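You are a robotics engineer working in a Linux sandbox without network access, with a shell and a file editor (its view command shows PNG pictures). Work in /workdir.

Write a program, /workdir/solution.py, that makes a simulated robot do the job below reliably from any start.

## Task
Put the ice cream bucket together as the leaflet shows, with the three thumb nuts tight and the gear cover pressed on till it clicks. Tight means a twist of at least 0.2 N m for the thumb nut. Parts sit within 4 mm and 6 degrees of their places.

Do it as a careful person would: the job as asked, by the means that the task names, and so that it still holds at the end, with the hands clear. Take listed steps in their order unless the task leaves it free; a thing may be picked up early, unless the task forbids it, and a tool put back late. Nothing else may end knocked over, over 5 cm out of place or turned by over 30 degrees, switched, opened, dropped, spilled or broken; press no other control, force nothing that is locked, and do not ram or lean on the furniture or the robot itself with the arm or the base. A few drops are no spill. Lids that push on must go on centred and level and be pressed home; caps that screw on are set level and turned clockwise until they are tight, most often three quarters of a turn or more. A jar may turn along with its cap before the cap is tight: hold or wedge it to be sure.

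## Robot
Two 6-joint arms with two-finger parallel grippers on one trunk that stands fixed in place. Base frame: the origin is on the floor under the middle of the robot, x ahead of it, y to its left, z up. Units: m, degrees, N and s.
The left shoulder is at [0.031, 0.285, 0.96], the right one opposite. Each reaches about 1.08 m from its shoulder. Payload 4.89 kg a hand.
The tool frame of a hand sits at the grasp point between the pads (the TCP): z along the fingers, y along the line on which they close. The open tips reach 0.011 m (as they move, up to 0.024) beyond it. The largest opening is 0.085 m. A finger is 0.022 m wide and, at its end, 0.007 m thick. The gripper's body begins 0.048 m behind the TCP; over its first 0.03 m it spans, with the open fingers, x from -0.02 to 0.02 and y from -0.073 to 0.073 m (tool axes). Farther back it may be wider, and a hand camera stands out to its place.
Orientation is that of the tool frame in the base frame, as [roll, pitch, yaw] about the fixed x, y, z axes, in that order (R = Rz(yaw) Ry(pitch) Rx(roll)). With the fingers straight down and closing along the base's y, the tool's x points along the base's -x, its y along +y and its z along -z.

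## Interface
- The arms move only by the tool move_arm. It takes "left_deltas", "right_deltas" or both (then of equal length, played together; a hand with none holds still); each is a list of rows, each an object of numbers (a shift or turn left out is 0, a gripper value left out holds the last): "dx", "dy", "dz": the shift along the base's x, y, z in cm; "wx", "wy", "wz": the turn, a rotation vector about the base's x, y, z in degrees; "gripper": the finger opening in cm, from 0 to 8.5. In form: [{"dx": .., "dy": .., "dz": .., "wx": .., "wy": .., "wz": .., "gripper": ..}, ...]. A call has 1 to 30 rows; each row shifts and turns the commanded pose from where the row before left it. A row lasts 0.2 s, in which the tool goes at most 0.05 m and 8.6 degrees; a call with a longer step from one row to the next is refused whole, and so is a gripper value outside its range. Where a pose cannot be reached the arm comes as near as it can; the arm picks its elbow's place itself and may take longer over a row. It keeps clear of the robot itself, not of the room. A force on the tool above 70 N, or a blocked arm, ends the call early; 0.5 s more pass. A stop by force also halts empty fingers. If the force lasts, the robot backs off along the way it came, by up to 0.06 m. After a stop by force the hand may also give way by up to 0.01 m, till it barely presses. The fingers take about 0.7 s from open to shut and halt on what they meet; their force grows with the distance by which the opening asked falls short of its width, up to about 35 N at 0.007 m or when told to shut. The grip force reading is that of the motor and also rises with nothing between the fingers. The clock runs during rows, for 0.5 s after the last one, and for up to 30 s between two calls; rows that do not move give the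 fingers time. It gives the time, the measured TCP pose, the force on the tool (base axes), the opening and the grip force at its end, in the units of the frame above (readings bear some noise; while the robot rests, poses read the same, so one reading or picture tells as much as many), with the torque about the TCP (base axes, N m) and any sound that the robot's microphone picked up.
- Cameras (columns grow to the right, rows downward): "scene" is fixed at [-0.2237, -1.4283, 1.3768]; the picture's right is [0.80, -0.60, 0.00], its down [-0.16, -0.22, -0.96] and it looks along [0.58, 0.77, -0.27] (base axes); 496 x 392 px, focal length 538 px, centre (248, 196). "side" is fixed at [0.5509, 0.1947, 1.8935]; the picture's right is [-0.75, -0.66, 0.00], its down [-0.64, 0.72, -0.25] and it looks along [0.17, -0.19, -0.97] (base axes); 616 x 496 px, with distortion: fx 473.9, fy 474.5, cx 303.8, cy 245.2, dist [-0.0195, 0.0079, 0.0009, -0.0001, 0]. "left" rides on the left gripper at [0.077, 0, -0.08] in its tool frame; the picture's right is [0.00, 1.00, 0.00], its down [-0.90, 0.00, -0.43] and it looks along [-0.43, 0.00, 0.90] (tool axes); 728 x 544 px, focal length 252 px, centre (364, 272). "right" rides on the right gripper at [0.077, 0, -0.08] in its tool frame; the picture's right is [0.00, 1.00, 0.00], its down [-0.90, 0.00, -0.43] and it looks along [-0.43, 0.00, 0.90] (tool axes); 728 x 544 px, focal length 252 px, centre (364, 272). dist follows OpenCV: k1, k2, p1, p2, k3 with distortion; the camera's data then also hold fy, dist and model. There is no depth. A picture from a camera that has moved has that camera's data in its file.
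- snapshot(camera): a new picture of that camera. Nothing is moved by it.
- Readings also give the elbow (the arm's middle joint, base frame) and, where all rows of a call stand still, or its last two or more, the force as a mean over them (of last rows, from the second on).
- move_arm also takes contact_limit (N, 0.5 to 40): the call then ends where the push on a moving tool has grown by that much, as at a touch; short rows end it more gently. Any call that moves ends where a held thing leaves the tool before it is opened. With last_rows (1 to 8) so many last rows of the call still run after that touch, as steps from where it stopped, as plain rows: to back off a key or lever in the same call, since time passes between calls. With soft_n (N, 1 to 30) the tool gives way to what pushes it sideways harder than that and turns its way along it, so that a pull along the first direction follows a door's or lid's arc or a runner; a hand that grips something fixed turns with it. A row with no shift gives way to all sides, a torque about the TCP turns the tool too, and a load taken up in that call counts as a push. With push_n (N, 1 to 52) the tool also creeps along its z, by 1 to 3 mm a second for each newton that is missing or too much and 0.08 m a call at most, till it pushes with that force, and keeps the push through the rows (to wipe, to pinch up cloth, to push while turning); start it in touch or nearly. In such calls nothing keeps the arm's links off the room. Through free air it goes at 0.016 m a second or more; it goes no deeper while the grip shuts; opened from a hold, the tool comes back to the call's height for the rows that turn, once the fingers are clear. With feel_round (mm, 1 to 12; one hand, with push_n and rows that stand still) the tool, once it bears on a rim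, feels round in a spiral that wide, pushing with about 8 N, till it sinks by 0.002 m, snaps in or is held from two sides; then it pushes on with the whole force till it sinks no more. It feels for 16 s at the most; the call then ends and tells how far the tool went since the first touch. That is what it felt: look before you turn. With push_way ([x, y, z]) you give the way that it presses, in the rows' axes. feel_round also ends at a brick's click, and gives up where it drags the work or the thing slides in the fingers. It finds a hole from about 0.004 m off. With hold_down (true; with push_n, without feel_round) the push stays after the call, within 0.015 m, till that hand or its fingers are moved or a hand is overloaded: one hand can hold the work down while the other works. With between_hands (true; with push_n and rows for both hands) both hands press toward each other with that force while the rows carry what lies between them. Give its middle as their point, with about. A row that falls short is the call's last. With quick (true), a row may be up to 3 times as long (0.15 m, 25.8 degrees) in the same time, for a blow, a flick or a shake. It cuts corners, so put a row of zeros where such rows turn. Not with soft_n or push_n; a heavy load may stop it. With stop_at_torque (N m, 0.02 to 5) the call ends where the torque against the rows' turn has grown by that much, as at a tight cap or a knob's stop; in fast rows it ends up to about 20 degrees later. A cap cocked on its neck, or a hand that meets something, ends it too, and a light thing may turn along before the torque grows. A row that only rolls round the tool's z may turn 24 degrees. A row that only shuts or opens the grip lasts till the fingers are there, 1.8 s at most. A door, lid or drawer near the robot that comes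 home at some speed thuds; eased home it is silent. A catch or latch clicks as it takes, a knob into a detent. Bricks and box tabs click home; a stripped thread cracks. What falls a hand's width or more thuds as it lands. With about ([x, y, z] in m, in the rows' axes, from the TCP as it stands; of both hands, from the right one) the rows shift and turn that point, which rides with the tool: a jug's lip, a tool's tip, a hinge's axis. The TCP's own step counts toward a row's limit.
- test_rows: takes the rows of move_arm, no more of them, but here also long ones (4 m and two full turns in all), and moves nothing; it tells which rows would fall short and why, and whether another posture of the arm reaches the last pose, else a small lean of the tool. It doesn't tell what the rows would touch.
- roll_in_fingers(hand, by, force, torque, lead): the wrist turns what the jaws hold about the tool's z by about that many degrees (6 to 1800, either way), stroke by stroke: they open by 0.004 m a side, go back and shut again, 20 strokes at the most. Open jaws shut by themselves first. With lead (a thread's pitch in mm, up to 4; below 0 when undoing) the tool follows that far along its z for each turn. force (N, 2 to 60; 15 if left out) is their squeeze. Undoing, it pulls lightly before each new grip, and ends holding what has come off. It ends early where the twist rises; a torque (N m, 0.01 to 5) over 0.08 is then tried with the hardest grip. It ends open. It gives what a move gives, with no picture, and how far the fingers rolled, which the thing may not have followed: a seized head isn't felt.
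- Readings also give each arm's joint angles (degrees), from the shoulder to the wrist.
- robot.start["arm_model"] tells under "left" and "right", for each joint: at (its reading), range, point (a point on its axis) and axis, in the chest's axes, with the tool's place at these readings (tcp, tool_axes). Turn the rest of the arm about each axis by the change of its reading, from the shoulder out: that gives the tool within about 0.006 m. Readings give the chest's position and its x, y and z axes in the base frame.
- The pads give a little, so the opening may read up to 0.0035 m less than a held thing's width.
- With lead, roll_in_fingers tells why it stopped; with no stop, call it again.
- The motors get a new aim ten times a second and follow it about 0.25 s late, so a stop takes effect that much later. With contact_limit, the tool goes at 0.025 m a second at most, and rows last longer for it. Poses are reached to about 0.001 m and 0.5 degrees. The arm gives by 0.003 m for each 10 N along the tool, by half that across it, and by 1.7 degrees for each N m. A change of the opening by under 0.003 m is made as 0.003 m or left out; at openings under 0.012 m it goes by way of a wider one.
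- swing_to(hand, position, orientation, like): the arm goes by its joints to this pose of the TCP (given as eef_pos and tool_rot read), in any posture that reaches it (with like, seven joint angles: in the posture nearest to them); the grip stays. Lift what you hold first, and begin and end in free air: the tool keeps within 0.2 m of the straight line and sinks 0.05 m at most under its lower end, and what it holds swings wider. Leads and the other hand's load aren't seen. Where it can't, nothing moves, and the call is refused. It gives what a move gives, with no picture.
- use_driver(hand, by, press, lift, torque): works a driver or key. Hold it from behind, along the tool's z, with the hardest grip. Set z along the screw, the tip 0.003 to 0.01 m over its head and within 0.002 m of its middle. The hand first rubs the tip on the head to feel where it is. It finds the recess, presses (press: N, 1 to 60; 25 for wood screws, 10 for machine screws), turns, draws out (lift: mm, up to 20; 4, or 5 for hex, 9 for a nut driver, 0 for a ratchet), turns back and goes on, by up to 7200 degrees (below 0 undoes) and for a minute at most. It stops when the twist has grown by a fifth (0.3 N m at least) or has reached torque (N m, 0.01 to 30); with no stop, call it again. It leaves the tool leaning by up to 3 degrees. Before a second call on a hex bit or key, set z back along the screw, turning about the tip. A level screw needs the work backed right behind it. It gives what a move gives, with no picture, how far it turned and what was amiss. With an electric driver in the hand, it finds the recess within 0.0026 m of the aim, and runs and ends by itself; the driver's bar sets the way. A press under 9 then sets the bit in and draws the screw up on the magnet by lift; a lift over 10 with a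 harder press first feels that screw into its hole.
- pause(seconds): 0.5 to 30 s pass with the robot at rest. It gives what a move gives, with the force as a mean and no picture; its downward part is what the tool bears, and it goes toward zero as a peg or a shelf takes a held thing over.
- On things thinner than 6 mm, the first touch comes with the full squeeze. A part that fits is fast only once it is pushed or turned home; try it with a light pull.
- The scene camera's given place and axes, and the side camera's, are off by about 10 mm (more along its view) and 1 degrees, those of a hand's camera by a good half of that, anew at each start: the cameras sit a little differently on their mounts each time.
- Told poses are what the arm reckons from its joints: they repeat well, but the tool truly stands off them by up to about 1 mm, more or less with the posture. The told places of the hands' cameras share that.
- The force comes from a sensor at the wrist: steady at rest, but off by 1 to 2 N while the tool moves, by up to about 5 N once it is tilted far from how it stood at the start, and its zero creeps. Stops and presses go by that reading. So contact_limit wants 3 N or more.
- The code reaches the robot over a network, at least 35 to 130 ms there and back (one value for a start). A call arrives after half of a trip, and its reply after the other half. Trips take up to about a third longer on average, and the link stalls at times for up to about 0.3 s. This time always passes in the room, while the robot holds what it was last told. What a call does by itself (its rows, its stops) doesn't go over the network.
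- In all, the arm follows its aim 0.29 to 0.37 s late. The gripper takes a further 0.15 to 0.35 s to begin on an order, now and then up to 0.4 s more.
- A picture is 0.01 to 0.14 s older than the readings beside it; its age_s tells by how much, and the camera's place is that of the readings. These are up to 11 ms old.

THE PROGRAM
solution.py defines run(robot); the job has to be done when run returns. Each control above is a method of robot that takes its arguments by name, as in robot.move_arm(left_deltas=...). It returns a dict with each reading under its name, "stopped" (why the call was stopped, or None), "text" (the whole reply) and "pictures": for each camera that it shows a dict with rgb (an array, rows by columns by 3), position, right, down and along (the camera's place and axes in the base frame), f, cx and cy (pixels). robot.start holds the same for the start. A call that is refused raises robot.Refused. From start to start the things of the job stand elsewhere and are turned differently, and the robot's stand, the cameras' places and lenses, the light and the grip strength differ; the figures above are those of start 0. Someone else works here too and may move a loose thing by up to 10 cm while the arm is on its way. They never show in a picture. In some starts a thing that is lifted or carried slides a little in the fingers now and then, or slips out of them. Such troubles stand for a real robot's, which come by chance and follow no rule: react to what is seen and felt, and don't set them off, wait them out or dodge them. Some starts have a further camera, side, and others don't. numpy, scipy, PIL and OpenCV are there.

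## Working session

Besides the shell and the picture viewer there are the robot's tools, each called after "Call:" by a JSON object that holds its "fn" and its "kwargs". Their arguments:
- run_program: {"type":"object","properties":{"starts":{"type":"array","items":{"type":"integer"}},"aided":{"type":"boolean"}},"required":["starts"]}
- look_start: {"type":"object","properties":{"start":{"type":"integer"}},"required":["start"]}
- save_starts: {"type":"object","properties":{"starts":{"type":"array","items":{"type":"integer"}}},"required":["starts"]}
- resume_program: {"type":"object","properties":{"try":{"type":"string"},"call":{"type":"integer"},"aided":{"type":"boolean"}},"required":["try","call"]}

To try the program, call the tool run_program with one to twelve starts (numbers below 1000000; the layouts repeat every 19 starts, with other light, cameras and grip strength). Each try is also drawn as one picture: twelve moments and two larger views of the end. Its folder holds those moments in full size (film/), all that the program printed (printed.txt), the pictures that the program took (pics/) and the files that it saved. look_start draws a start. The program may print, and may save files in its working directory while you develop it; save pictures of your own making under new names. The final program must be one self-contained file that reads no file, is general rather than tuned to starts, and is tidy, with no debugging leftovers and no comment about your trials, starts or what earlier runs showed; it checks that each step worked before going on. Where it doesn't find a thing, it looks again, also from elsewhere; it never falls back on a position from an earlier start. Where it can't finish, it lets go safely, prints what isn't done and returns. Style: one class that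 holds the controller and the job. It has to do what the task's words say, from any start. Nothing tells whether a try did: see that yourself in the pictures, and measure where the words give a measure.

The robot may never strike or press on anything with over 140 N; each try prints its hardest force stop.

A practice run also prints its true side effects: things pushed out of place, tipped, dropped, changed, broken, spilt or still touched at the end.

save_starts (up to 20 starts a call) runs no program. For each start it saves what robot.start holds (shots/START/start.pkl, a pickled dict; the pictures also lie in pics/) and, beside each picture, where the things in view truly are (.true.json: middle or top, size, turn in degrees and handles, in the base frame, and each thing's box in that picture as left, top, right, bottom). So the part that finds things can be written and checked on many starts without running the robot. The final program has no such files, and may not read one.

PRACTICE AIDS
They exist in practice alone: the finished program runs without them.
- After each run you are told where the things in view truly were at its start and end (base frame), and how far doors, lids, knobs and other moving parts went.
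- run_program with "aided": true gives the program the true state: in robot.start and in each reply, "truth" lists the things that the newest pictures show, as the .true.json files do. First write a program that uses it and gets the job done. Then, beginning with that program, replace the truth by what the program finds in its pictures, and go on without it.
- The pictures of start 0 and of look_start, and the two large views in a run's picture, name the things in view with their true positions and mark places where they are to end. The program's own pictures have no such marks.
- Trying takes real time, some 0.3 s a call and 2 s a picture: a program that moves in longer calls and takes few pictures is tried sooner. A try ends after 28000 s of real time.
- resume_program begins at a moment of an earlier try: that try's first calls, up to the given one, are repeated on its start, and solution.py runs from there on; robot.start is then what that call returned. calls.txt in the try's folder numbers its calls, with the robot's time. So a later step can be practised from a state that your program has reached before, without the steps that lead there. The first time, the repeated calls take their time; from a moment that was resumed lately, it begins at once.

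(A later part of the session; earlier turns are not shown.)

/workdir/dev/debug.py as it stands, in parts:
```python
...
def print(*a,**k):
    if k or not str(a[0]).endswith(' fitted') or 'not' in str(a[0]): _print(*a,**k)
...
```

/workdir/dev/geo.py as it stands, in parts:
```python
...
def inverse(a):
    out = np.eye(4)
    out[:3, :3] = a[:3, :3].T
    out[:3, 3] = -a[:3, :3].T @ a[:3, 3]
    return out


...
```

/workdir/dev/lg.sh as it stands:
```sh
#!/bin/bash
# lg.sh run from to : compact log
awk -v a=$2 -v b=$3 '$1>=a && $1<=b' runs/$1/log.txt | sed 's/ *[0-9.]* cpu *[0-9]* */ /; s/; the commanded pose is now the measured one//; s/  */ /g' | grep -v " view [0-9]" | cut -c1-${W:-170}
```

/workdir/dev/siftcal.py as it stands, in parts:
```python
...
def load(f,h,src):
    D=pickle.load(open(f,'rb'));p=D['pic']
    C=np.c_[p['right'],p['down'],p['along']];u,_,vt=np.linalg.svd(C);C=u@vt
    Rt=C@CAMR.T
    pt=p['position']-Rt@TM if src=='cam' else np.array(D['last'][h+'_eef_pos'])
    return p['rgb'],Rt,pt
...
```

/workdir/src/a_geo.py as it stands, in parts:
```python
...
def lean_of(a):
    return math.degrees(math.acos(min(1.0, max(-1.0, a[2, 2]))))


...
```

View /workdir/pics/m.png

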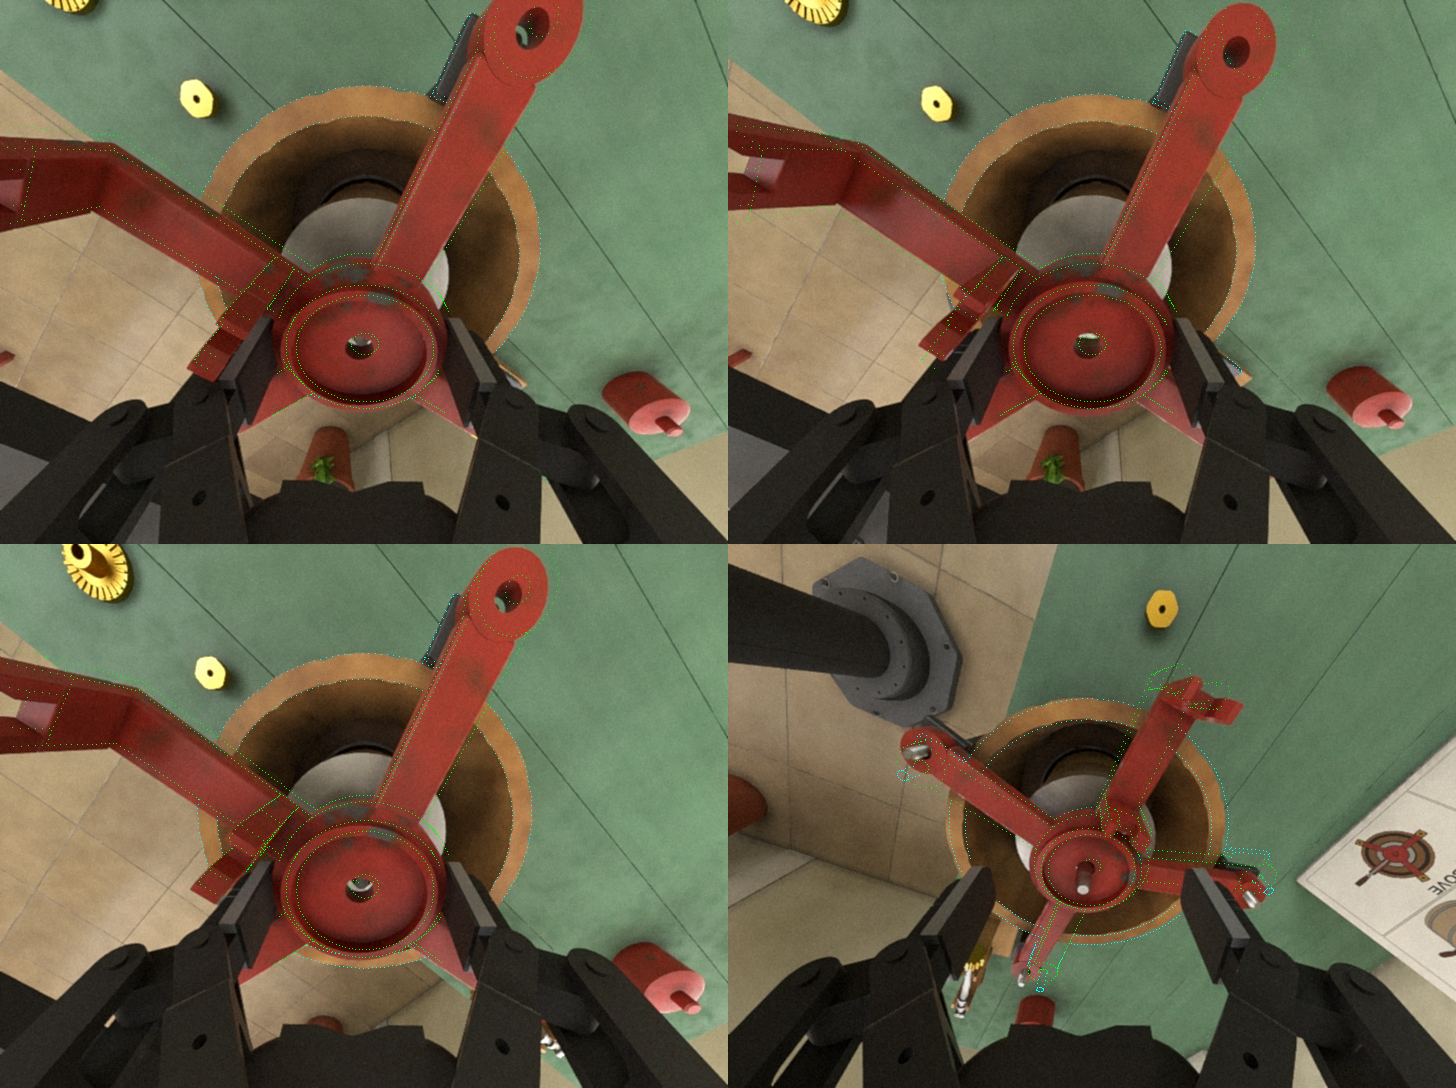

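```bash
cd /workdir; sed -n 1,260p src/e_see.py
```

```text
# ---------------------------------------------------------------- pictures

MIX = np.array([[0.35, 0.35, 0.35], [1, -1, 0], [0.3, 0.3, -0.6]], np.float32)


def told_camera(picture):
    camera = pose(picture['position'])
    camera[:3, :3] = Rotation.from_matrix(np.c_[picture['right'], picture['down'], picture['along']]).as_matrix()
    return camera


def make_view(picture, hand, gap, lens):
    """A hand camera's picture with the tool's pose; lens holds the camera's told and measured mount."""
    rgb = np.asarray(picture['rgb'], np.uint8)
    image = cv2.GaussianBlur(rgb.astype(np.float32) @ MIX.T, (0, 0), 0.6)
    return SimpleNamespace(hand=hand, tool=told_camera(picture) @ inverse(lens.told), gap=gap, lens=lens, rgb=rgb,
                           focal=picture['f'], centre=np.array([picture['cx'], picture['cy']]) - 0.5, clear=None,
                           image=image * np.float32(110 / np.percentile(image[::4, ::4, 0], 65)))


def camera_of(view):
    return view.tool @ view.lens.mount


def pixels(view, seen):
    """Where points given in the camera's frame show in the picture."""
    return seen[..., :2] / np.maximum(seen[..., 2:], 0.005) * view.focal + view.centre


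def blotted(mask, view, clouds, placing):
    """The mask without the hull of each cloud of points, placed so in the camera's frame."""
    mask = mask.copy()
    for seen in (carry(placing, points) for points in clouds):
        if (seen[:, 2] > 0.01).any():
            cv2.fillConvexPoly(mask, cv2.convexHull(np.round(pixels(view, seen[seen[:, 2] > 0.01])).astype(np.int32)), 0)
    return mask


def clear_of_hand(view):
    """A mask of the picture without its border and the hand's own fingers."""
    if view.clear is None:
        inner = np.pad(np.ones(np.array(view.rgb.shape[:2]) - 8, np.uint8), 4)
        fingers = [skin_of([solid], 0.012) for solid in finger_solids(view.gap)]
        view.clear = cv2.erode(blotted(inner, view, fingers, inverse(view.lens.mount)), np.ones((5, 5), np.uint8))
    return view.clear


def read_at(image, uv):
    """The image's values at the nearest pixels; the border stands for all that lies outside."""
    at = np.clip(uv + 0.5, 0, [image.shape[1] - 1, image.shape[0] - 1]).astype(int)
    return image[at[..., 1], at[..., 0]]


@lru_cache(maxsize=None)
def sharp_edges(kind, spacing):
    edges = np.concatenate([edges_of(solid, spacing) for solid in SOLIDS[kind]])
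    return edges[distance_to(SOLIDS[kind], edges[:, 0] + 0.0004 * edges[:, 2]) > 0.00012]


def outline(view, kind, place, others=()):
    """Rows of (point, tangent), in a part's own frame, of the edges that the view shows of it."""
    camera = camera_of(view)
    eye = carry(inverse(place), camera[:3, 3])
    distance = np.linalg.norm(eye - np.mean(BOUNDS[kind], axis=0))
    spacing = 0.0015 if distance < 0.13 else 0.003 if distance < 0.28 else 0.005
    flanks = np.concatenate([edges_of(solid, spacing, eye) for solid in SOLIDS[kind]])
    flanks = flanks[distance_to(SOLIDS[kind], flanks[:, 0] + 0.0004 * flanks[:, 2]) > 0.00012]
    edges = np.concatenate([sharp_edges(kind, spacing), flanks])
    if kind != 'pads':
        edges = edges[read_at(clear_of_hand(view), pixels(view, carry(inverse(camera) @ place, edges[:, 0]))) > 0]
    edges = edges[first_hit(SOLIDS[kind], eye, edges[:, 0] + 0.0004 * edges[:, 2] - eye)[0] > 1]
    for other in others:
        eye = carry(inverse(other.pose), camera[:3, 3])
        rays = carry(inverse(other.pose) @ place, edges[:, 0] + 0.0004 * edges[:, 2]) - eye
        if (first_hit([HULLS[other.kind]], eye, rays)[0] < 1).any() or distance_to([HULLS[other.kind]], eye[None])[0] < 0:
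            edges = edges[first_hit(SOLIDS[other.kind], eye, rays)[0] > 0.995]
    return edges[:, :2]


def in_picture(view, edges, placing):
    """The edges' points in the camera's frame, their pixels and their normals in the picture."""
    seen = carry(placing, edges[:, 0])
    uv = pixels(view, seen)
    along = unit(pixels(view, carry(placing, edges[:, 0] + 1e-4 * edges[:, 1])) - uv)
    return seen, uv, along[:, ::-1] * (1, -1)


def nearest_edge(view, uv, normals, width):
    """For each pixel, how far along its normal the likeliest edge within the width lies, and its strength."""
    steps = np.arange(-width - 1, width + 1.01, 0.5)
    lines = []
    for side in (-0.7, 0.7):
        at = ((uv + side * normals[:, ::-1] * (1, -1))[:, None] + steps[:, None] * normals[:, None]).astype(np.float32)
        lines.append(cv2.remap(view.image, at[..., 0], at[..., 1], cv2.INTER_CUBIC, borderMode=cv2.BORDER_REPLICATE))
    middle = (lines[0] + lines[1]) / 2
    across = np.linalg.norm(middle[:, 2:] - middle[:, :-2], axis=2)
    along = np.linalg.norm(lines[0] - lines[1], axis=2)[:, 2:-2] / 1.4
    peak, steps = across[:, 1:-1], steps[2:-2]
    merit = peak / (peak + 12) * np.exp(-(steps / width) ** 2)
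    merit *= (peak >= across[:, :-2]) & (peak > across[:, 2:]) & (peak > 1.4 * along)
    row, best = np.arange(len(uv)), merit.argmax(1)
    before, top, after = (across[row, best + k] for k in range(3))
    return steps[best] + 0.25 * (before - after) / np.minimum(before - 2 * top + after, -1e-6), top * (merit.max(1) > 0)


def pulls(view, edges, place, width):
    """How the picture's edges pull on a part's pose and on the camera's mount: slopes, offsets and weights."""
    camera = camera_of(view)
    seen, uv, normals = in_picture(view, edges, inverse(camera) @ place)
    offsets, strength = nearest_edge(view, uv, normals, width)
    weights = (strength > 3) * strength / (strength + 10) / (1 + (offsets / (0.35 * width)) ** 2) ** 2
    slope = np.c_[normals, -(normals * seen[:, :2]).sum(1) / seen[:, 2]] * view.focal / seen[:, 2:]
    points, slope = carry(camera, seen), slope @ camera[:3, :3].T
    on_part = np.c_[slope, np.cross(points - place[:3, 3], slope)]
    on_mount = -np.c_[slope @ view.tool[:3, :3], np.cross(points - camera[:3, 3], slope) @ view.tool[:3, :3]]
    return SimpleNamespace(on_part=on_part, on_mount=on_mount, offsets=offsets, weights=weights,
                           met=(strength > 5) & (abs(offsets) < 0.9))


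def edge_tensor(image):
    """The direction (as a doubled angle) of the edge at each pixel, scaled by how sure an edge it is."""
    gx, gy = (cv2.Sobel(image, -1, k, 1 - k, scale=1 / 8) for k in (1, 0))
    a, b = (cv2.transform(product, np.ones((1, 3))) for product in (gx * gx - gy * gy, 2 * gx * gy))
    square = cv2.magnitude(a, b) + 4
    share = 1 / (square + 5 * cv2.sqrt(square))
    return cv2.merge([a * share, b * share])


def edge_support(view, tensor, edges, placings):
    """For each placing of a part in the camera's frame, how well the picture's edges bear its outline out."""
    normals = in_picture(view, edges, placings[len(placings) // 2])[2]
    doubled = np.c_[normals[:, 0] ** 2 - normals[:, 1] ** 2, 2 * normals[:, 0] * normals[:, 1]]
    uv = pixels(view, edges[:, 0] @ placings[:, :3, :3].transpose(0, 2, 1) + placings[:, None, :3, 3])
    return (read_at(tensor, uv) * doubled).sum(2).mean(1)


def find_pads(views):
    """Shifts a camera's mount till the open pads show where the pictures have them."""
    lens, edges = views[0].lens, outline(views[0], 'pads', views[0].tool)[::3]
    tensor = cv2.GaussianBlur(sum(edge_tensor(view.image) for view in views), (0, 0), 1.0)
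    for span, step in ((np.array([0.021, 0.018, 0.03]), 0.001), (np.full(3, 0.002), 0.0004)):
        shifts = grid_of(*[np.arange(-half, half + 1e-6, step) for half in span])
        support = []
        for some in np.array_split(shifts, 1 + len(shifts) // 4000):
            placings = np.tile(inverse(lens.mount), (len(some), 1, 1))
            placings[:, :3, 3] -= some @ lens.mount[:3, :3]
            support.append(edge_support(views[0], tensor, edges, placings))
        lens.mount = pose(shifts[np.concatenate(support).argmax()]) @ lens.mount


# ---------------------------------------------------------------- fitting models to pictures

SIGHT = 0.52


class Thing:
    def __init__(self, kind, place):
        self.kind, self.pose = kind, place


def body(things, shift, twist, axes=np.eye(3)):
    """Things that move as one in a fit, with how far they may be expected to: mm and degrees, along the axes."""
    weights = np.zeros((6, 6))
    for first, slack in ((0, np.ones(3) * shift / 1000), (3, np.radians(np.ones(3) * twist))):
        weights[first:first + 3, first:first + 3] = axes @ np.diag(slack ** -2.0) @ axes.T
    return SimpleNamespace(things=things, weights=weights, before=things[0].pose.copy())


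def standing(thing, shift=10):
    """The body of a thing that stands on the table."""
    if thing.kind == 'crank' or tumbled(thing):
        return body([thing], (shift, shift, 1.5), (3, 3, 10))
    return body([thing], (shift, shift, 0.1), (0.05, 0.05, 10 if thing.kind in TURNED else 0.01))


def sightings(views, thing, scene):
    """The views that show a thing from near enough, each with its outline there."""
    others = [other for other in scene if other is not thing]
    middle, found = carry(thing.pose, np.mean(BOUNDS[thing.kind], axis=0)), []
    for view in views:
        seen = carry(inverse(camera_of(view)), middle)
        if seen[2] > 0.02 and np.linalg.norm(seen) < SIGHT:
            edges = outline(view, thing.kind, thing.pose, others)
            if len(edges) >= 8:
                found.append((view, edges))
    return found


def adjust(views, bodies, scene, widths, lenses=()):
    """Moves the bodies, and the mounts of the lenses, till the models' edges lie on the pictures' edges."""
    size = 6 * (len(bodies) + len(lenses))
    lens_at = {id(lens): 6 * (len(bodies) + k) for k, lens in enumerate(lenses)}
    terms = [(6 * k, group, thing, view, edges) for k, group in enumerate(bodies) for thing in group.things
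             for view, edges in sightings(views, thing, scene)]
    terms += [(None, None, Thing('pads', view.tool), view, outline(view, 'pads', view.tool))
              for view in views if lenses and view.gap > WIDEST - 0.0005]
    for width in widths:
        normal, right = np.zeros((size, size)), np.zeros(size)
        for first, group, thing, view, edges in terms:
            pull, slopes = pulls(view, edges, thing.pose, width), np.zeros((len(edges), size))
            if group:
                lever = thing.pose[:3, 3] - group.things[0].pose[:3, 3]
                slopes[:, first:first + 6] = pull.on_part
                slopes[:, first + 3:first + 6] += np.cross(lever, pull.on_part[:, :3])
            if id(view.lens) in lens_at:
                slopes[:, lens_at[id(view.lens)]:][:, :6] = pull.on_mount
            normal += slopes.T * pull.weights @ slopes
            right += slopes.T * pull.weights @ pull.offsets
        priors = [(group.weights, difference(group.before, group.things[0].pose)) for group in bodies]
        priors += [(np.diag(np.repeat([0.01, 0.005], 3) ** -2), difference(lens.told, lens.mount)) for lens in lenses]
        for k, (weights, way_back) in enumerate(priors):
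            normal[6 * k:6 * k + 6, 6 * k:6 * k + 6] += weights
            right[6 * k:6 * k + 6] += weights @ way_back
        steps = np.linalg.solve(normal, right).reshape(-1, 6)
        for group, step in zip(bodies, steps):
            motion = nudged(group.things[0].pose, step) @ inverse(group.things[0].pose)
            for thing in group.things:
                thing.pose = motion @ thing.pose
        for lens, step in zip(lenses, steps[len(bodies):]):
            lens.mount = nudged(lens.mount, step)


def agreement(views, thing, scene):
    """The share of a thing's outline that the pictures show an edge for, and how many points were tried."""
    met = [pulls(view, edges, thing.pose, 2).met for view, edges in sightings(views, thing, scene)]
    count = sum(map(len, met))
    return sum(map(np.sum, met)) / (count + 5), count


def refit(views, thing, scene, shift, twist, axes=np.eye(3)):
    """Fits a thing that is about where it was thought to be; gives its agreement."""
    group = body([thing], shift, twist, axes)
    for widths in ((5, 4, 3), (2, 2)):
        adjust(views, [group], scene, widths)
    return agreement(views, thing, scene)


def hunt(views, thing, scene, shift, twist, axes, pivot):
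    """The best fit of a thing that may have shifted and turned about the pivot by that much, with its agreement."""
    seen = sightings(views, thing, scene)
    tensors = [cv2.GaussianBlur(edge_tensor(view.image), (0, 0), 2.0) for view, _ in seen]
    span = np.r_[np.ones(3) * shift / 1000, np.radians(np.ones(3) * twist)]
    chance = np.random.default_rng(0)
    steps = chance.uniform(-1, 1, (4000, 6)) * span
    for narrowing in (0.2, 0.08, 0):
        places = np.tile(pose(-pivot) @ thing.pose, (len(steps), 1, 1))
        places[:, :3] = Rotation.from_rotvec(steps[:, 3:] @ axes.T).as_matrix() @ places[:, :3]
        places[:, :3, 3] += pivot + steps[:, :3] @ axes.T
        support = sum((edge_support(view, tensor, edges[::1 + len(edges) // 120], inverse(camera_of(view)) @ places)
                       for (view, edges), tensor in zip(seen, tensors)), np.zeros(len(places)))
        steps = np.repeat(steps[np.argsort(-support)[:40]], 50, axis=0) + chance.normal(size=(2000, 6)) * span * narrowing
    found = Thing(thing.kind, places[support.argmax()])
    others = [other for other in scene if other is not thing]
    share = refit(views, found, others, np.array(shift) / 3, np.array(twist) / 3, axes)[0]
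    return found.pose, share


def slot_of(views, cover, scene):
```

```bash
cd /workdir; for d in runs/01[678]_*; do awk -v d=$d '/> fit /{k=$(NF-1)} /> sink/{n[k]++} /feel_round/{f[k]++} END{s="";for(x in n){base=(x=="nut"?3:1); if(n[x]>base||f[x]) s=s" "x":"n[x]"/"f[x]+0} print d,s}' $d/log.txt; done; W=200 dev/lg.sh 018_start52 138 175 | cut -c1-200 | grep -v "^ *[0-9]* *ASM"
```

```text
runs/016_start38  gear:2/1 cover:2/1
runs/016_start39  nut:6/3 gear:2/1
runs/016_start40 
runs/016_start41  gear:2/1
runs/016_start43  gear:2/1
runs/016_start44  nut:4/1 gear:2/1 crank:2/1
runs/016_start45 
runs/016_start46  nut:5/2 cover:2/1
runs/016_start47  nut:5/1 gear:2/0 frame:2/0
runs/016_start48  gear:2/1 cover:2/0
runs/016_start49  frame:2/0
runs/016_start50  nut:4/1 gear:2/1 crank:2/1
runs/017_start40  nut:4/1 gear:2/0 crank:3/1 cover:2/1
runs/017_start47  nut:4/1
runs/017_start49  nut:4/1 gear:2/1
runs/017_start51  nut:4/1 frame:2/1 cover:3/1
runs/017_start52  nut:3/1
runs/017_start53 
runs/017_start54  nut:4/1 gear:2/1
runs/017_start55  gear:2/1
runs/017_start56  nut:4/1 gear:2/0 crank:3/1 cover:2/1
runs/017_start57  nut:4/1 crank:2/1
runs/017_start58  nut:5/1 gear:2/1 frame:2/1 crank:2/1
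runs/017_start59  nut:5/0 gear:2/1 crank:2/1 cover:2/1
runs/018_start40  nut:4/1 gear:2/1 crank:2/0 cover:2/1
runs/018_start52  nut:4/1 gear:2/1 frame:2/1 cover:2/1
runs/018_start53  frame:4/2
runs/018_start60  gear:2/1 cover:2/1
runs/018_start61  nut:4/1 crank:2/0
runs/018_start62  gear:4/2 cover:2/0
runs/018_start63  nut:4/1 gear:2/0 cover:2/1
runs/018_start64  nut:5/2 gear:2/1 cover:2/1
runs/018_start65  gear:2/1 cover:2/0
runs/018_start66  gear:2/1 cover:2/1
runs/018_start67 
runs/018_start68  nut:5/2 gear:2/1 cover:2/1
 138 move_arm l 6 {'contact_limit': 5} [761.1 -36.1 942.5] gap 74.4 F [-0.3 -0.3 -2.1] 
 139 LOAD 0.75/1014 moved [-0.2 0. 0.1] [ 0. -0.1 0.1] frame err [ 2.6 -0.8 0.7] dyaw -0.4 lean 0.1/0
 140 move_arm l 5 {'contact_limit': 5} [762.4 -36.6 942.3] gap 74.4 F [-0.7 -0.3 -2.2] 
 141 LOAD 0.75/1015 moved [-0. 0. 0.] [ 0. -0. -0.] frame err [ 2.1 -1.5 0.6] dyaw 0.1 lean 0.1/0
 142 move_arm l 5 {'contact_limit': 5} [761.2 -36.1 942.9] gap 74.4 F [-0.4 -0.2 -2.5] 
 143 LOAD 0.74/1015 moved [-0. -0. 0.] [-0. 0. 0.] frame err [ 2.7 -0.8 0.3] dyaw -0.4 lean 0.3/0
 143 > line_up
 144 move_arm l 6 {'contact_limit': 5} [759.4 -35.8 933.9] gap 74.4 F [-0.7 -0.2 -2.2] 
 145 LOAD 0.75/1015 moved [ 0. 0. -0.] [ 0. -0. 0.] frame err [ 2.1 -0.7 0.1] dyaw 0.1 lean 0.3/1
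 146 move_arm l 5 {'contact_limit': 5} [760.3 -35.5 933.8] gap 74.4 F [-0.9 -0.1 -2. ] 
 147 LOAD 0.74/1015 moved [ 0. -0. 0.] [-0. 0. -0.] frame err [ 1.7 -1.4 -0.1] dyaw -0.4 lean 0.2/0
 148 move_arm l 5 {'contact_limit': 5} [759.5 -35.9 933.6] gap 74.4 F [-0.6 -0.4 -2.6] 
 149 LOAD 0.75/1015 moved [ 0. 0. -0.] [ 0. 0. -0.] frame err [ 2.1 -0.7 0.6] dyaw -0.4 lean 0.4/1
 149 > sink 0.026 0.0
 150 move_arm l 16 {'contact_limit': 5} [759.1 -35.4 920.2] gap 74.4 F [-2.1 0. -2.2] stopped in row 7 (left hand): the force on the tool changed by as much as was asked; the commanded pose now lies o
 151 move_arm l 3 {'push_n': 7, 'feel_round': 3, 'push_way': [0, 0, -1]} [756.4 -33.4 906.3] gap 72.8 F [2.5 0.7 4.3] 
 152 move_arm l 5 {'contact_limit': 5} [756.2 -33.5 906.2] gap 72.8 F [-0.5 -1.5 1.5] stopped in row 2 (left hand): the force on the tool changed by as much as was asked; the commanded pose now lies o
 152 > let_go
 153 move_arm l 1 [756.1 -33.4 906.3] gap 85.3 F [-0.4 -0.1 1.2] 
 154 move_arm l 8 [753.5 -36.1 951.1] gap 85.3 F [-0.3 0.3 1.2] 
 154 > confirm frame None
 155 move_arm l 6 [744. -50.1 960.3] gap 85.3 F [-0.4 0.1 1.2] 
 157 move_arm l 15 [735.7 -24.3 960.5] gap 85.3 F [-0.3 -0.6 1.5] 
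 158 SITS [ 1.4 0.5 -2. ] [-0.7 -1.4 -6.1] frame err [ 2.4 2.4 -2.2] dyaw -6.1 lean 1.5/0
 158 !! Mishap the frame does not sit right
 158 > free_hand
 158 > let_go
 159 move_arm l 1 [735.7 -24.3 960.6] gap 85.3 F [-0.4 -0.6 1.3] 
 160 move_arm l 8 [ 735.8 -24.3 1005.5] gap 85.3 F [-0.6 -0.1 1. ] 
 160 > find_again frame
 161 > search_round frame 0.17
 162 move_arm l 6 [721. -19.7 961. ] gap 85.3 F [-0.3 -0.2 1.7] 
 164 move_arm l 15 [754.5 0.9 960.8] gap 85.3 F [-0.8 -0.5 0.8] 
 165 > fit frame None
 165 > confirm frame None
 166 move_arm l 15 [735. -24.4 961.8] gap 85.3 F [-0.5 0.1 1.2] 
 168 move_arm l 14 [741.7 -52.1 960.7] gap 85.3 F [-0.6 0. 0.7] 
 169 SITS [-1.2 -0.2 0.2] [ 0.2 -0.8 0.1] frame err [ 1.1 0.1 -0.2] dyaw 0.0 lean 0.8/0
 169 > fit nut 75.0
 169 > take nut left tilt 0 cost 35
 170 move_arm l 22 [633.3 194.6 983.7] gap 46.4 F [-0.3 -0.3 0.7] 
 171 CHECK 0.65/60 True moved [-0.9 0.5 -0. ] nut err [1.3 1.2 0.4] lean 0.0/0
 172 move_arm l 11 [629.8 195.2 818.8] gap 46.4 F [-0.2 -0.1 1.4] 
 173 CHECK 0.87/66 True moved [-1. 0.6 -0. ] nut err [0.3 1.8 0.4] lean 0.0/0
 174 move_arm l 15 {'contact_limit': 6} [630.5 196.3 767.9] gap 46.4 F [-0.6 -0.1 1.6] 
 175 CHECK 0.75/118 True moved [-0.4 -0.2 -0. ] nut err [-0.2 1.6 0.4] lean 0.0/0
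```

```bash
cd /workdir; cat src/d_plan.py; cat > /tmp/g.py <<'E'
exec(open('/workdir/dev/lib.py').read())
import collections
out=collections.defaultdict(list)
for d in sorted(glob.glob('/workdir/runs/01[5678]_*')):
    try: V=pickle.load(open(d+'/views.pkl','rb'))
    except Exception: continue
    last=None
    for n,h,T,g,f,c,tr,th,ld in V:
        if ld in('frame',) and last!=ld:
            P=[p for k,p in th if k==ld][0];rel=inverse(P)@T
            y=np.degrees(np.arctan2(rel[1,1],rel[0,1]))%180
            out[ld].append((round(y),round(g*1000,1),round(180-lean_of(rel)),d[-11:]))
        last=ld
for k in out:
    for r in sorted(out[k]): print(k,r)
E
python /tmp/g.py
```

```text
# ---------------------------------------------------------------- how each part is held, and where it belongs

TABLE = 0.74
CLUTTER_HEIGHT = 0.3
NUT_PITCH, NUT_TORQUE = 1.0, 0.35
ROUND = tuple(range(0, 360, 15))


def hold(width, opening, spots, height, leeway=0):
    """In mm.  spots: poses whose y is a closing line; height: that of the pads over a spot, or by leeway more."""
    return SimpleNamespace(width=width / 1000, opening=opening / 1000, release=min(WIDEST, (width + 14) / 1000),
                           spots=spots, height=height / 1000, leeway=leeway / 1000)


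def seating(host, height, gates, yaws=ROUND, proud=0.0, tilt=20):
    """In mm and degrees.  host: the part it is centred on; height: over the bucket's foot; gates: heights over the
    seat at which it is lined up; yaws: its turns on the host; proud: how far over the seat it first rests; tilt:
    the hand's most."""
    return SimpleNamespace(host=host, height=height / 1000, gates=np.array(gates) / 1000, yaws=yaws,
                           proud=proud / 1000, tilt=tilt)


def on_wall(radius):
    return [pose(yaw=yaw) @ pose((0, side * radius / 1000, 0)) for yaw in ROUND for side in (1, -1)]


CENTRED = [pose(yaw=yaw) for yaw in ROUND]
ON_SHAFT = [pose((x, 0, 0), yaw) for x in (0.078, 0.068, 0.088) for yaw in (0, 180)]
ON_CRANK_ARM = [pose((0.1332, 0, -0.035), yaw) for yaw in (90, 270)]
# On a part that stands upright the height is that of the pads' lowest corner, on a tumbled one that of their middle.
HOLDS = dict(
    bucket=hold(13, 30, on_wall(93.5), 121),
    can=hold(5, 26, on_wall(46.6), 90, leeway=8),
    dasher=hold(10, 36, CENTRED, 132),
    lid=hold(30, 52, CENTRED, 14.5),
    frame=hold(74, 85, [pose(yaw=yaw) for yaw in (52.5, 232.5, -52.5, 127.5)], 1.5),
    nut=hold(26, 46, CENTRED, 5),
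    gear=hold(21, 42, CENTRED, 11),
    crank=hold(8, 30, ON_SHAFT, -9),
    cover=hold(18, 40, CENTRED, 50))
TUMBLED_HOLDS = dict(
    can=hold(5, 26, on_wall(46.6), 102, leeway=6),
    dasher=hold(10, 36, CENTRED, 135),
    lid=hold(30, 52, CENTRED, 27),
    nut=hold(26, 44, CENTRED, 10.5),
    gear=hold(52, 70, CENTRED, 3.3),
    crank=hold(6, 26, ON_CRANK_ARM + [spot @ pose(roll=roll) for spot in ON_SHAFT for roll in (90, -90)], 0),
    cover=hold(71, 85, CENTRED, 28))
SEATS = dict(
    can=seating('bucket', 15.5, [130, 16]),
    dasher=seating('can', 19.5, [113], yaws=(0, 180)),
    lid=seating('can', 120.5, [66, 12]),
    frame=seating('bucket', 151.5, [35, 26], yaws=(0,)),
    nut=seating('bucket', 163.4, [14], proud=6, tilt=0),
    gear=seating('dasher', 163.5, [24]),
    crank=seating('frame', 187, [19], yaws=(0,), tilt=30),
    cover=seating('frame', 163.5, [40, 9], yaws=(0,), proud=1.2, tilt=0))
STEPS = [('can', None), ('dasher', None), ('lid', None), ('frame', None), *[('nut', stud) for stud in STUDS],
         ('gear', None), ('crank', None), ('cover', None)]
SURVEY = [(0.60, 0.35, 1.12, 0, 0), (0.84, 0.42, 1.08, 0, 10), (0.84, 0.12, 1.08, -15, 15), (0.72, 0.02, 1.05, -20, 0),
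          (0.76, 0.18, 1.03, 80, 0), (0.76, 0.40, 1.03, -90, 10), (0.80, 0.25, 1.05, -150, 0)]
WORK_AREA = ((0.45, -0.8), (1.3, 0.8))


def clears(kind, grip, opening):
    return distance_to(SOLIDS[kind], carry(grip, hand_skin(round(opening * 1000)))).min() > 0.002


def grip_at(how, spot, height, tilt):
    return raised(spot, height) @ pose(pitch=180 + tilt) @ pose(UP * (0.008 - tip_reach(how.width)))


@lru_cache(maxsize=None)
def upright_grips(kind):
    how, grips = HOLDS[kind], []
    for tilt, spot in product(range(-60, 61, 10), how.spots):
        height = how.height + 0.008 * math.cos(math.radians(tilt)) + 0.011 * abs(math.sin(math.radians(tilt)))
        tried = (grip_at(how, spot, height + extra, tilt) for extra in sorted({0, how.leeway}))
        grips += islice(((grip, abs(tilt)) for grip in tried if clears(kind, grip, how.opening)), 1)
    return grips


def tumbled_grips(thing):
    """Grips that keep the fingers off the table and still get a good bite; the less of it, the dearer."""
    how, grips, tip = TUMBLED_HOLDS[thing.kind], [], tip_reach(TUMBLED_HOLDS[thing.kind].width)
    corners = grid_of((-0.011, 0.011), (-how.opening / 2 - 0.007, how.opening / 2 + 0.007), [tip])
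    pads = grid_of(np.arange(-0.01, 0.011, 0.002), (-how.width / 2, how.width / 2), tip - np.arange(0.001, 0.03, 0.002))
    for tilt, spot, extra in product(range(-170, 181, 10), how.spots, sorted({0, how.leeway})):
        tool = thing.pose @ grip_at(how, spot, how.height + extra, tilt)
        if tool[2, 2] < 0.01:
            grip = inverse(thing.pose) @ raised(tool, max(0, TABLE + 0.003 - carry(tool, corners)[:, 2].min()))
            touching = distance_to(SOLIDS[thing.kind], carry(grip, pads)) < 0.0012
            bite = min(touching[pads[:, 1] > 0].sum(), touching[pads[:, 1] < 0].sum())
            if bite >= 8 and clears(thing.kind, grip, how.opening):
                grips.append((grip, 300 / bite))
    return grips


def tumbled(thing):
    return lean_of(thing.pose) > 35


def ways_to_hold(thing):
    """How a thing is held, and the tool's poses in its frame that keep the open hand off it, with their costs."""
    if tumbled(thing):
        return TUMBLED_HOLDS[thing.kind], tumbled_grips(thing)
    grips = upright_grips(thing.kind)
    if thing.kind == 'cover':   # best held with the slot toward the camera
        grips = [(grip, price + min(30, 300 * (1 - math.cos(math.radians(yaw_of(grip)))))) for grip, price in grips]
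    return HOLDS[thing.kind], grips


def ways_to_set_down(thing, turns):
    """Lists of the poses, about the origin, in which a thing may be set down: first upright, then less and less so."""
    kind = thing.kind
    yield [pose(yaw=yaw_of(thing.pose) + yaw) @ UPRIGHT[kind] for yaw in turns]
    for lean in (40, 90) if lean_of(thing.pose) > 120 else ():
        yield [resting(kind, pose(yaw=yaw, pitch=lean) @ pose(yaw=spin)) for yaw in ROUND[::2] for spin in (0, 180)]
    if tumbled(thing):
        top_ahead = pose(yaw=-math.degrees(math.atan2(thing.pose[1, 2], thing.pose[0, 2]))) @ thing.pose
        yield [resting(kind, pose(yaw=yaw) @ top_ahead) for yaw in (150, 180, 210)]


def backed(tool, distance):
    return tool @ pose(-distance * UP)


def effort(hand, tool, rise):
    """What it costs the arm to be at a pose and to rise from there (infinite where it can't), and its wrist's roll."""
    low, high = posture(hand, tool), posture(hand, raised(tool, rise))
    if not (low.reached and high.reached and posture(hand, backed(tool, 0.05)).reached):
        return math.inf, 0
    cost = 20 * high.stretch + 400 * max(0, high.stretch - 0.79) + 0.03 * abs(low.angles[5]) + 15 * (1 + tool[2, 2])
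    return cost, low.angles[5]


def reaches(hand, point, spare=0.012):
    """Whether a hand gets to a point with its fingers straight down, with some reach to spare."""
    return posture(hand, pose(point) @ DOWN).stretch < FULL_STRETCH - spare


def awkwardness(bucket, spare=0.012):
    """How much of a bucket at this pose is beyond one of the hands; infinite if a stud is beyond both."""
    studs = [sum(reaches(hand, carry(bucket @ pose(yaw=stud), (STUD_CIRCLE / 1000, 0, 0.235)), spare) for hand in HANDS) for stud in STUDS]
    return 6 - sum(studs) + sum(2 for hand in HANDS if not reaches(hand, bucket[:3, 3] + 0.31 * UP)) if min(studs) else math.inf


def in_the_way(thing, track):
    """Whether the bucket would come near a thing along a track, or stand too close to it at the end."""
    skin = skin_now(thing)[::4]
    distances = np.linalg.norm(skin[:, None, :2] - track[:, :2], axis=2)
    needed = np.minimum(np.where(skin[:, 2] > TABLE + 0.12, 0.145, 0.125), distances[:, 0] - 0.002)
    close = np.linalg.norm(middle_of(thing)[:2] - track[[0, -1], :2], axis=1)
    return bool((distances.min(1) < needed).any() or close[1] < min(0.16, close[0] - 0.002))


def skin_now(thing):
    return carry(thing.pose, SKINS[thing.kind])


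def middle_of(thing):
    return carry(thing.pose, np.mean(BOUNDS[thing.kind], axis=0))
frame (37, 73.2, 0, '017_start47')
frame (37, 74.4, 0, '016_start39')
frame (37, 74.4, 0, '016_start43')
frame (37, 74.5, 0, '018_start61')
frame (37, 74.8, 0, '017_start47')
frame (37, 74.9, 0, '017_start58')
frame (37, 74.9, 0, '018_start64')
frame (38, 62.8, 0, '016_start39')
frame (38, 73.6, 0, '017_start51')
frame (38, 74.4, 0, '016_start47')
frame (38, 74.4, 0, '017_start55')
frame (38, 74.4, 0, '018_start62')
frame (38, 74.5, 0, '016_start48')
frame (38, 74.5, 0, '018_start53')
frame (38, 74.9, 0, '018_start66')
frame (142, 74.3, 0, '017_start40')
frame (142, 74.3, 0, '018_start40')
frame (142, 74.3, 0, '018_start68')
frame (142, 74.4, 0, '016_start50')
frame (142, 74.4, 0, '017_start56')
frame (142, 74.4, 0, '017_start59')
frame (142, 74.4, 0, '018_start60')
frame (142, 74.5, 0, '016_start48')
frame (142, 74.5, 0, '018_start53')
frame (142, 74.9, 0, '017_start49')
frame (142, 74.9, 1, '016_start49')
frame (143, 74.4, 0, '017_start52')
frame (143, 74.4, 0, '018_start52')
frame (143, 74.4, 1, '018_start63')
frame (143, 74.5, 0, '016_start44')
frame (143, 74.7, 0, '018_start65')
frame (143, 74.8, 0, '016_start38')
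frame (143, 74.8, 0, '016_start41')
frame (143, 74.8, 0, '017_start53')
frame (143, 74.8, 0, '017_start54')
frame (143, 74.8, 0, '017_start57')
frame (143, 74.9, 0, '016_start46')
frame (143, 74.9, 0, '016_start46')
```

```bash
cd /workdir; for d in runs/01[78]_*; do awk -v d=${d#runs/} '/move_arm/{match($0,/\[[^]]*\] gap/); z=substr($0,RSTART,RLENGTH); n=split(z,a,/[] []+/); last=a[n-1]} /roll_in/{match($0,/\[[^]]*\] gap/); z=substr($0,RSTART,RLENGTH); n=split(z,a,/[] []+/); s=s" "sprintf("%.1f",a[n-1]-last); last=a[n-1]; if($0~/torque.*torque/) s=s" |"} END{print d,s}' $d/log.txt; done; grep roll_in runs/018_start52/log.txt | head -3 | cut -c1-330
```

```text
017_start40  -1.8 -2.0 0.0 | -2.6 -2.0 -0.3 | -2.0 -1.3 -0.2 |
017_start47  -1.0 -1.9 -0.3 | -1.9 -2.0 -0.3 | -3.8 -2.9 -0.3 |
017_start49  -2.0 -1.1 -0.1 | -1.8 -0.7 -1.1 | -1.3 -2.1 -0.3 |
017_start51  -3.3 -2.3 -0.3 | -2.0 -2.8 -0.2 | -2.5 -2.3 -0.7 |
017_start52  -1.6 -2.6 -0.2 | -2.2 -2.4 -0.1 |
017_start53  -2.6 -0.5 0.8 |
017_start54  -2.1 -1.6 -0.3 | -2.6 -1.9 -0.4 | -3.6 -2.0 -0.3 |
017_start55  -1.3 -3.2 -0.5 | -2.2 -1.1 -1.5 | -0.7 -1.7 -0.4 |
017_start56  -2.3 -2.9 -0.9 | -2.5 -2.3 0.0 | -2.5 -2.4 0.2 |
017_start57  -2.9 -2.6 -0.4 | -2.1 -1.5 0.5 | -2.6 -2.4 -0.5 |
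017_start58  -1.0 -2.1 -0.2 | -2.1 -2.2 -0.4 | -0.1 0.3 1.2 1.1 1.3 -2.4 -1.4 -0.9 |
017_start59  -2.8 -2.3 -0.5 | -0.1 -1.1 -1.0 | -2.9 -1.7 -0.5 |
018_start40  -2.6 -1.9 -0.9 | -2.5 -2.6 -0.5 | -2.3 -1.9 -0.6 |
018_start52  -2.5 -2.1 -0.4 | -2.1 -1.5 -0.3 | -2.4 -2.2 -1.2 |
018_start53  0.8 1.7 0.6 4.1 -0.2
018_start60  -1.9 -1.7 -0.6 | -1.7 -1.9 0.2 | -2.5 -2.5 -0.3 |
018_start61  -2.2 -1.2 -0.2 | -2.4 -0.9 -1.2 | -1.9 -2.0 -0.1 |
018_start62  -2.2 -2.3 -0.9 | -2.2 -1.6 0.1 | -2.4 -1.4 -0.2 |
018_start63  -1.9 -0.7 -0.8 | -1.2 -2.3 -0.5 | -2.2 -1.7 -0.4 |
018_start64  -3.0 -1.2 -0.8 | -2.1 -1.5 -0.1 | -2.0 -2.5 0.3 |
018_start65  -3.5 -2.2 -0.6 | -1.8 -0.7 -0.3 | -2.4 -1.9 -0.5 |
018_start66  -3.2 -1.7 -0.9 | -2.0 -2.1 -0.5 | -2.7 -1.8 -1.5 |
018_start67 
018_start68  -1.9 -1.0 -0.2 | -2.5 -1.9 -0.4 | -1.9 -2.3 -1.2 |
 204  442.1 cpu  39   roll_in_fingers l 0 {'hand': 'left', 'by': 1080, 'lead': 1.0, 'torque': 0.35} [773.7  79.1 936.3] gap 40.8 F [-0.9  0.   1.3] 
 205  505.5 cpu  39   roll_in_fingers l 0 {'hand': 'left', 'by': 1080, 'lead': 1.0, 'torque': 0.35} [772.6  78.7 934.2] gap 40.8 F [-0.8  0.1  1. ] 
 206  540.4 cpu  39   roll_in_fingers l 0 {'hand': 'left', 'by': 1080, 'lead': 1.0, 'torque': 0.35} [773.4  79.  933.8] gap 40.8 F [-1.  -0.5  1.2] the twist at the wrist rose to the torque asked for
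```

```bash
cd /workdir; W=190 dev/lg.sh 018_start52 305 410 | grep -v "^ *[0-9]* *ASM" | cut -c1-180 | grep -v "LOAD" | head -130
```

```text
 305 move_arm l 5 {'contact_limit': 5} [758.4 -32.8 962.7] gap 21.2 F [-1.2 0.7 -0.1] 
 307 move_arm l 5 {'contact_limit': 5} [758.5 -33.7 962.1] gap 21.2 F [-1.4 0.5 0.1] 
 309 move_arm l 5 {'contact_limit': 5} [758.6 -33. 963. ] gap 21.2 F [-1.1 0. 0. ] 
 310 > sink 0.024 0.0
 311 move_arm l 15 {'contact_limit': 5} [757.8 -33.2 945.6] gap 21.2 F [-1.9 -0.2 1.9] stopped in row 8 (left hand): the force on the tool changed by as much as was asked; the comm
 312 move_arm l 3 {'push_n': 7, 'feel_round': 3, 'push_way': [0, 0, -1]} [754.4 -33.2 938.8] gap 21.2 F [-1.5 0.1 2.4] stopped in row 3 (left hand): it sank and bears again, or is 
 313 move_arm l 6 {'contact_limit': 5} [754.4 -33.2 938.8] gap 21.2 F [-1.5 0.7 2.2] stopped in row 4 (left hand): the force on the tool changed by as much as was asked; the comman
 313 > let_go
 314 move_arm l 1 [754.4 -33.2 938.8] gap 34.8 F [-1.6 0.2 1.6] 
 315 move_arm l 8 [754.1 -33. 983.5] gap 34.8 F [-0.9 0.8 0.9] 
 315 > confirm gear None
 316 move_arm l 5 [733. -23.3 973.1] gap 85.3 F [-0.9 -0.2 1.5] 
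 318 move_arm l 15 [739.2 -50.5 973.3] gap 85.3 F [-1.9 0.7 1.4] 
 319 SITS [-4.2 0.6 -0.6] [ 0.7 -0.6 -45.2] gear err [ 0.4 -0.2 -0.6] lean 0.9/0
 319 !! Mishap the gear does not sit right
 319 > free_hand
 319 > let_go
 320 move_arm l 1 [739.2 -50.5 973.3] gap 85.3 F [-1.6 0.6 1.4] 
 321 move_arm l 8 [ 739.1 -50.8 1018.2] gap 85.3 F [-1.4 0.1 1.5] 
 321 > find_again gear
 322 > search_round gear 0.17
 323 move_arm l 6 [733.5 -56.8 973.3] gap 85.3 F [-1. 0.4 1.6] 
 325 move_arm l 15 [725.5 -20. 973.3] gap 85.3 F [-1.1 0.2 1.5] 
 326 > fit gear None
 326 > confirm gear None
 327 move_arm l 6 [734.8 -25.8 973. ] gap 85.3 F [-1.6 0.3 1.6] 
 329 move_arm l 15 [741.4 -51.3 973.7] gap 85.3 F [-1.4 0.9 1.6] 
 330 SITS [-3.1 -0.1 0.9] [ 0.7 -2.9 -45.3] gear err [ 1. -1. 1.1] lean 2.9/0
 330 > fit crank None
 330 > take crank right tilt 0 cost 40
 330 > park
 331 move_arm l 20 [ 450. 500.5 1079. ] gap 85.3 F [-0.8 0.4 1.5] 
 332 move_arm r 20 [ 645.9 -388.3 986. ] gap 29.6 F [0. 0.6 0. ] 
 333 CHECK 0.51/199 True moved [ 0.7 -0.6 0.1] crank err [ 0.8 -0.9 0.1] dyaw -0.7 lean 0.4/0
 334 move_arm r 9 [ 645.9 -387.7 899.6] gap 29.6 F [-0.6 0.2 0.5] 
 335 CHECK 0.71/195 True moved [-0.6 -0.2 -0.5] crank err [ 0.6 -1.3 -0.4] dyaw -0.5 lean 0.5/0
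 336 move_arm r 15 {'contact_limit': 6} [ 646.1 -388.8 848.6] gap 29.6 F [0.5 0.3 0.7] 
 337 CHECK 0.59/160 True moved [-0.1 0. -0.4] crank err [-0.2 -1. -0.5] dyaw -0.8 lean 0.1/0
 338 move_arm r 1 [ 646. -388.8 848.4] gap 8.4 F [0.3 0.6 0.7] 
 338 > lift 0.05
 339 move_arm r 9 [ 645.8 -389. 898.6] gap 8.4 F [ 0.3 -0.5 -1.6] 
 340 > insert None 0.0
 341 move_arm r 27 [835.8 -25.3 985.7] gap 8.4 F [ 0.4 0.2 -0.7] 
 342 > line_up
 343 move_arm r 10 {'contact_limit': 5} [835. -24.7 961.3] gap 8.4 F [-0.1 0.1 -0.9] 
 344 > sink 0.019 0.0
 345 move_arm r 15 {'contact_limit': 5} [834.2 -25. 943.9] gap 8.4 F [0.6 0.3 1.8] stopped in row 10 (right hand): the force on the tool changed by as much as was asked; the comman
 345 > let_go
 346 move_arm r 1 [834.2 -25. 943.9] gap 21.6 F [0.1 0.3 1.4] 
 347 move_arm r 8 [833.8 -24.8 988.7] gap 21.6 F [0.2 0.2 0.4] 
 347 > confirm crank None
 348 move_arm r 7 [731.7 -35.8 972.5] gap 85.3 F [0.4 0.1 1. ] 
 350 move_arm r 14 [749.7 -55.8 972.4] gap 85.3 F [-0.1 -0.3 1. ] 
 351 SITS [-0.5 -0.7 2.6] [-0.3 0.2 0.2] crank err [-0.8 -0.4 0.5] dyaw -0.2 lean 0.3/0
 351 > fit cover None
 351 > find_slot cover
 352 move_arm r 15 [ 668.6 -402.7 978.6] gap 85.3 F [-0.4 -0.1 0.6] 
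 353 CHECK 0.89/109 True moved [ 0.1 0. -0. ] cover err [-0.2 -0.5 -0. ] dyaw -1.0 lean 0.0/0
 354 move_arm r 14 [ 735.7 -287.8 978.1] gap 85.3 F [ 0.3 -0.4 0.7] 
 355 CHECK 0.89/109 True moved [-0. -0.2 -0. ] cover err [-0.2 -0.8 -0. ] dyaw -1.0 lean 0.0/0
 356 move_arm r 15 [ 866.3 -316.9 978.6] gap 85.3 F [0.1 0.3 0.9] 
 357 CHECK 0.85/109 True moved [ 0.5 0.1 -0. ] cover err [ 0.4 -0.6 -0. ] dyaw -1.0 lean 0.0/0
 358 move_arm r 30 [ 755.4 -502.5 978.7] gap 85.3 F [0.6 0.6 0.6] 
 359 move_arm r 3 [ 755.4 -502.5 978.6] gap 85.3 F [0.5 0.1 0.5] 
 360 CHECK 0.84/109 True moved [-0.7 -0.1 -0. ] cover err [-0.4 -0.7 -0.1] dyaw -1.0 lean 0.0/0
 361 move_arm r 14 [ 878.5 -448.4 978.4] gap 85.3 F [0.1 0.2 0.7] 
 362 CHECK 0.81/109 True moved [ 0.4 -0.1 -0. ] cover err [-0. -0.8 -0.1] dyaw -1.0 lean 0.0/0
 363 move_arm r 30 [ 872.7 -406.7 978.5] gap 85.3 F [ 0.5 -0.3 0.5] 
 364 move_arm r 18 [ 870.3 -386.6 978.2] gap 85.3 F [ 0.1 -0.5 0.4] 
 365 CHECK 0.84/109 True moved [ 0. 0.2 -0. ] cover err [ 0. -0.7 -0.1] dyaw 1.2 lean 0.0/0
 365 > take cover right tilt 0 cost 51
 366 move_arm r 8 [ 780.6 -392. 989.7] gap 40.0 F [-0.2 0.1 0.7] 
 367 CHECK 0.77/105 True moved [-0. -0.3 0. ] cover err [-0. -1. -0.1] dyaw 1.4 lean 0.0/0
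 368 move_arm r 10 [ 781.1 -391.9 863.8] gap 40.0 F [ 0.1 -0.1 0.9] 
 369 CHECK 0.79/164 True moved [-0.8 0.1 0. ] cover err [-0.8 -0.9 -0.1] dyaw 1.4 lean 0.0/0
 370 move_arm r 14 {'contact_limit': 6} [ 780.1 -391.7 814. ] gap 40.0 F [0.2 0.1 0.7] 
 371 CHECK 0.84/145 True moved [-0.1 -0.1 0. ] cover err [-0.9 -1. -0. ] dyaw 1.4 lean 0.0/0
 372 move_arm r 1 [ 780.1 -391.7 814. ] gap 18.0 F [0.2 0.4 0.6] 
 372 > lift 0.05
 373 move_arm r 9 [ 780.3 -391.8 864.1] gap 18.0 F [ 0.4 -0.1 -0.3] 
 374 > insert None 0.0
 374 !! Mishap there is no clear way for the arm
 374 > free_hand
 375 move_arm r 30 {'contact_limit': 4} [ 779.7 -392. 813.8] gap 18.0 F [0.7 0.6 1.4] stopped in row 15 (right hand): the force on the tool changed by as much as was asked; the com
 375 > let_go
 376 move_arm r 1 [ 779.7 -392. 813.8] gap 32.0 F [0.7 0.1 0.8] 
 377 move_arm r 8 [ 779.9 -392.4 858.6] gap 32.0 F [ 0.8 -0.4 0.7] 
 377 > find_again cover
 378 > search_round cover 0.17
 379 move_arm r 8 [ 813.2 -389.9 978.2] gap 85.3 F [-0.1 -0.4 0.8] 
 381 move_arm r 14 [ 789. -359.8 978.4] gap 85.3 F [ 0.1 -0.3 1.2] 
 382 > search_near cover 0.17
 382 > fit cover None
 382 > find_slot cover
 383 move_arm r 6 [ 811.6 -284. 978.2] gap 85.3 F [ 0.1 -0.2 0.5] 
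 384 CHECK 0.78/108 True moved [ 0.4 0.1 -0. ] cover err [-0.5 -0.9 0. ] dyaw -1.0 lean 0.0/0
 385 move_arm r 14 [ 686.4 -330.1 978.4] gap 85.3 F [0.9 0.3 0.5] 
 386 CHECK 0.90/108 True moved [-0.1 0.2 -0. ] cover err [-0.6 -0.7 0. ] dyaw -1.0 lean 0.0/0
 387 move_arm r 15 [ 691.1 -463.6 978.3] gap 85.3 F [ 0.2 -0.2 0.3] 
 388 CHECK 0.81/108 True moved [ 0.1 0.3 -0. ] cover err [-0.5 -0.3 0. ] dyaw -1.0 lean 0.0/0
 389 move_arm r 14 [ 819.3 -497.9 978. ] gap 85.3 F [-0.1 -0.3 1.3] 
 390 CHECK 0.77/108 True moved [ 0. -0.6 -0. ] cover err [-0.4 -1. -0. ] dyaw -1.0 lean 0.0/0
 391 move_arm r 30 [ 874.6 -417. 978.7] gap 85.3 F [ 0.3 -0.1 0.4] 
 392 move_arm r 14 [ 893.4 -389.1 978.5] gap 85.3 F [ 0. -0.5 0.5] 
 393 CHECK 0.75/109 True moved [ 0.4 0.2 -0. ] cover err [-0. -0.8 -0. ] dyaw -1.0 lean 0.0/0
 394 move_arm r 5 [ 870.5 -391.1 978. ] gap 85.3 F [0.5 0.6 0.4] 
 395 CHECK 0.83/109 True moved [-0.4 -0.1 -0. ] cover err [-0.5 -0.9 -0. ] dyaw -0.1 lean 0.0/0
 395 > take cover right tilt 0 cost 51
 396 move_arm r 8 [ 780.4 -393.1 989.9] gap 40.4 F [0.3 0. 0.5] 
 397 CHECK 0.80/105 True moved [-0.1 -0.3 0. ] cover err [-0.5 -1.2 -0. ] dyaw 1.0 lean 0.0/0
 398 move_arm r 9 [ 781.2 -393.5 864.2] gap 40.4 F [0.1 0.2 0.8] 
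 399 CHECK 0.80/164 True moved [-0.5 0. -0. ] cover err [-1. -1.1 -0. ] dyaw 1.0 lean 0.0/0
 400 move_arm r 15 {'contact_limit': 6} [ 780. -393.2 813.6] gap 40.4 F [ 0.1 -0.1 0.9] 
 401 CHECK 0.85/145 True moved [-0.4 0.3 -0. ] cover err [-1.4 -0.9 -0. ] dyaw 1.0 lean 0.0/0
 402 move_arm r 1 [ 780. -393.2 813.5] gap 18.0 F [-0.2 0.1 0.9] 
 402 > lift 0.05
 403 move_arm r 9 [ 780.2 -393.3 863.3] gap 18.0 F [-0.2 0.2 -0.6] 
 404 > insert None 0.0
 404 !! Mishap there is no clear way for the arm
 404 > free_hand
 405 move_arm r 30 {'contact_limit': 4} [ 780.1 -393.4 813.4] gap 18.0 F [-0.2 0.2 1.2] stopped in row 15 (right hand): the force on the tool changed by as much as was asked; the c
 405 > let_go
 406 move_arm r 1 [ 780.1 -393.4 813.4] gap 32.0 F [-0.2 -0.1 1. ] 
 407 move_arm r 8 [ 779.9 -393.2 858.2] gap 32.0 F [ 0. -0.3 0.6] 
 407 > find_again cover
 408 > search_round cover 0.17
 409 move_arm r 8 [ 813.2 -392.1 978. ] gap 85.3 F [-0.5 -0.5 0.5] 
```

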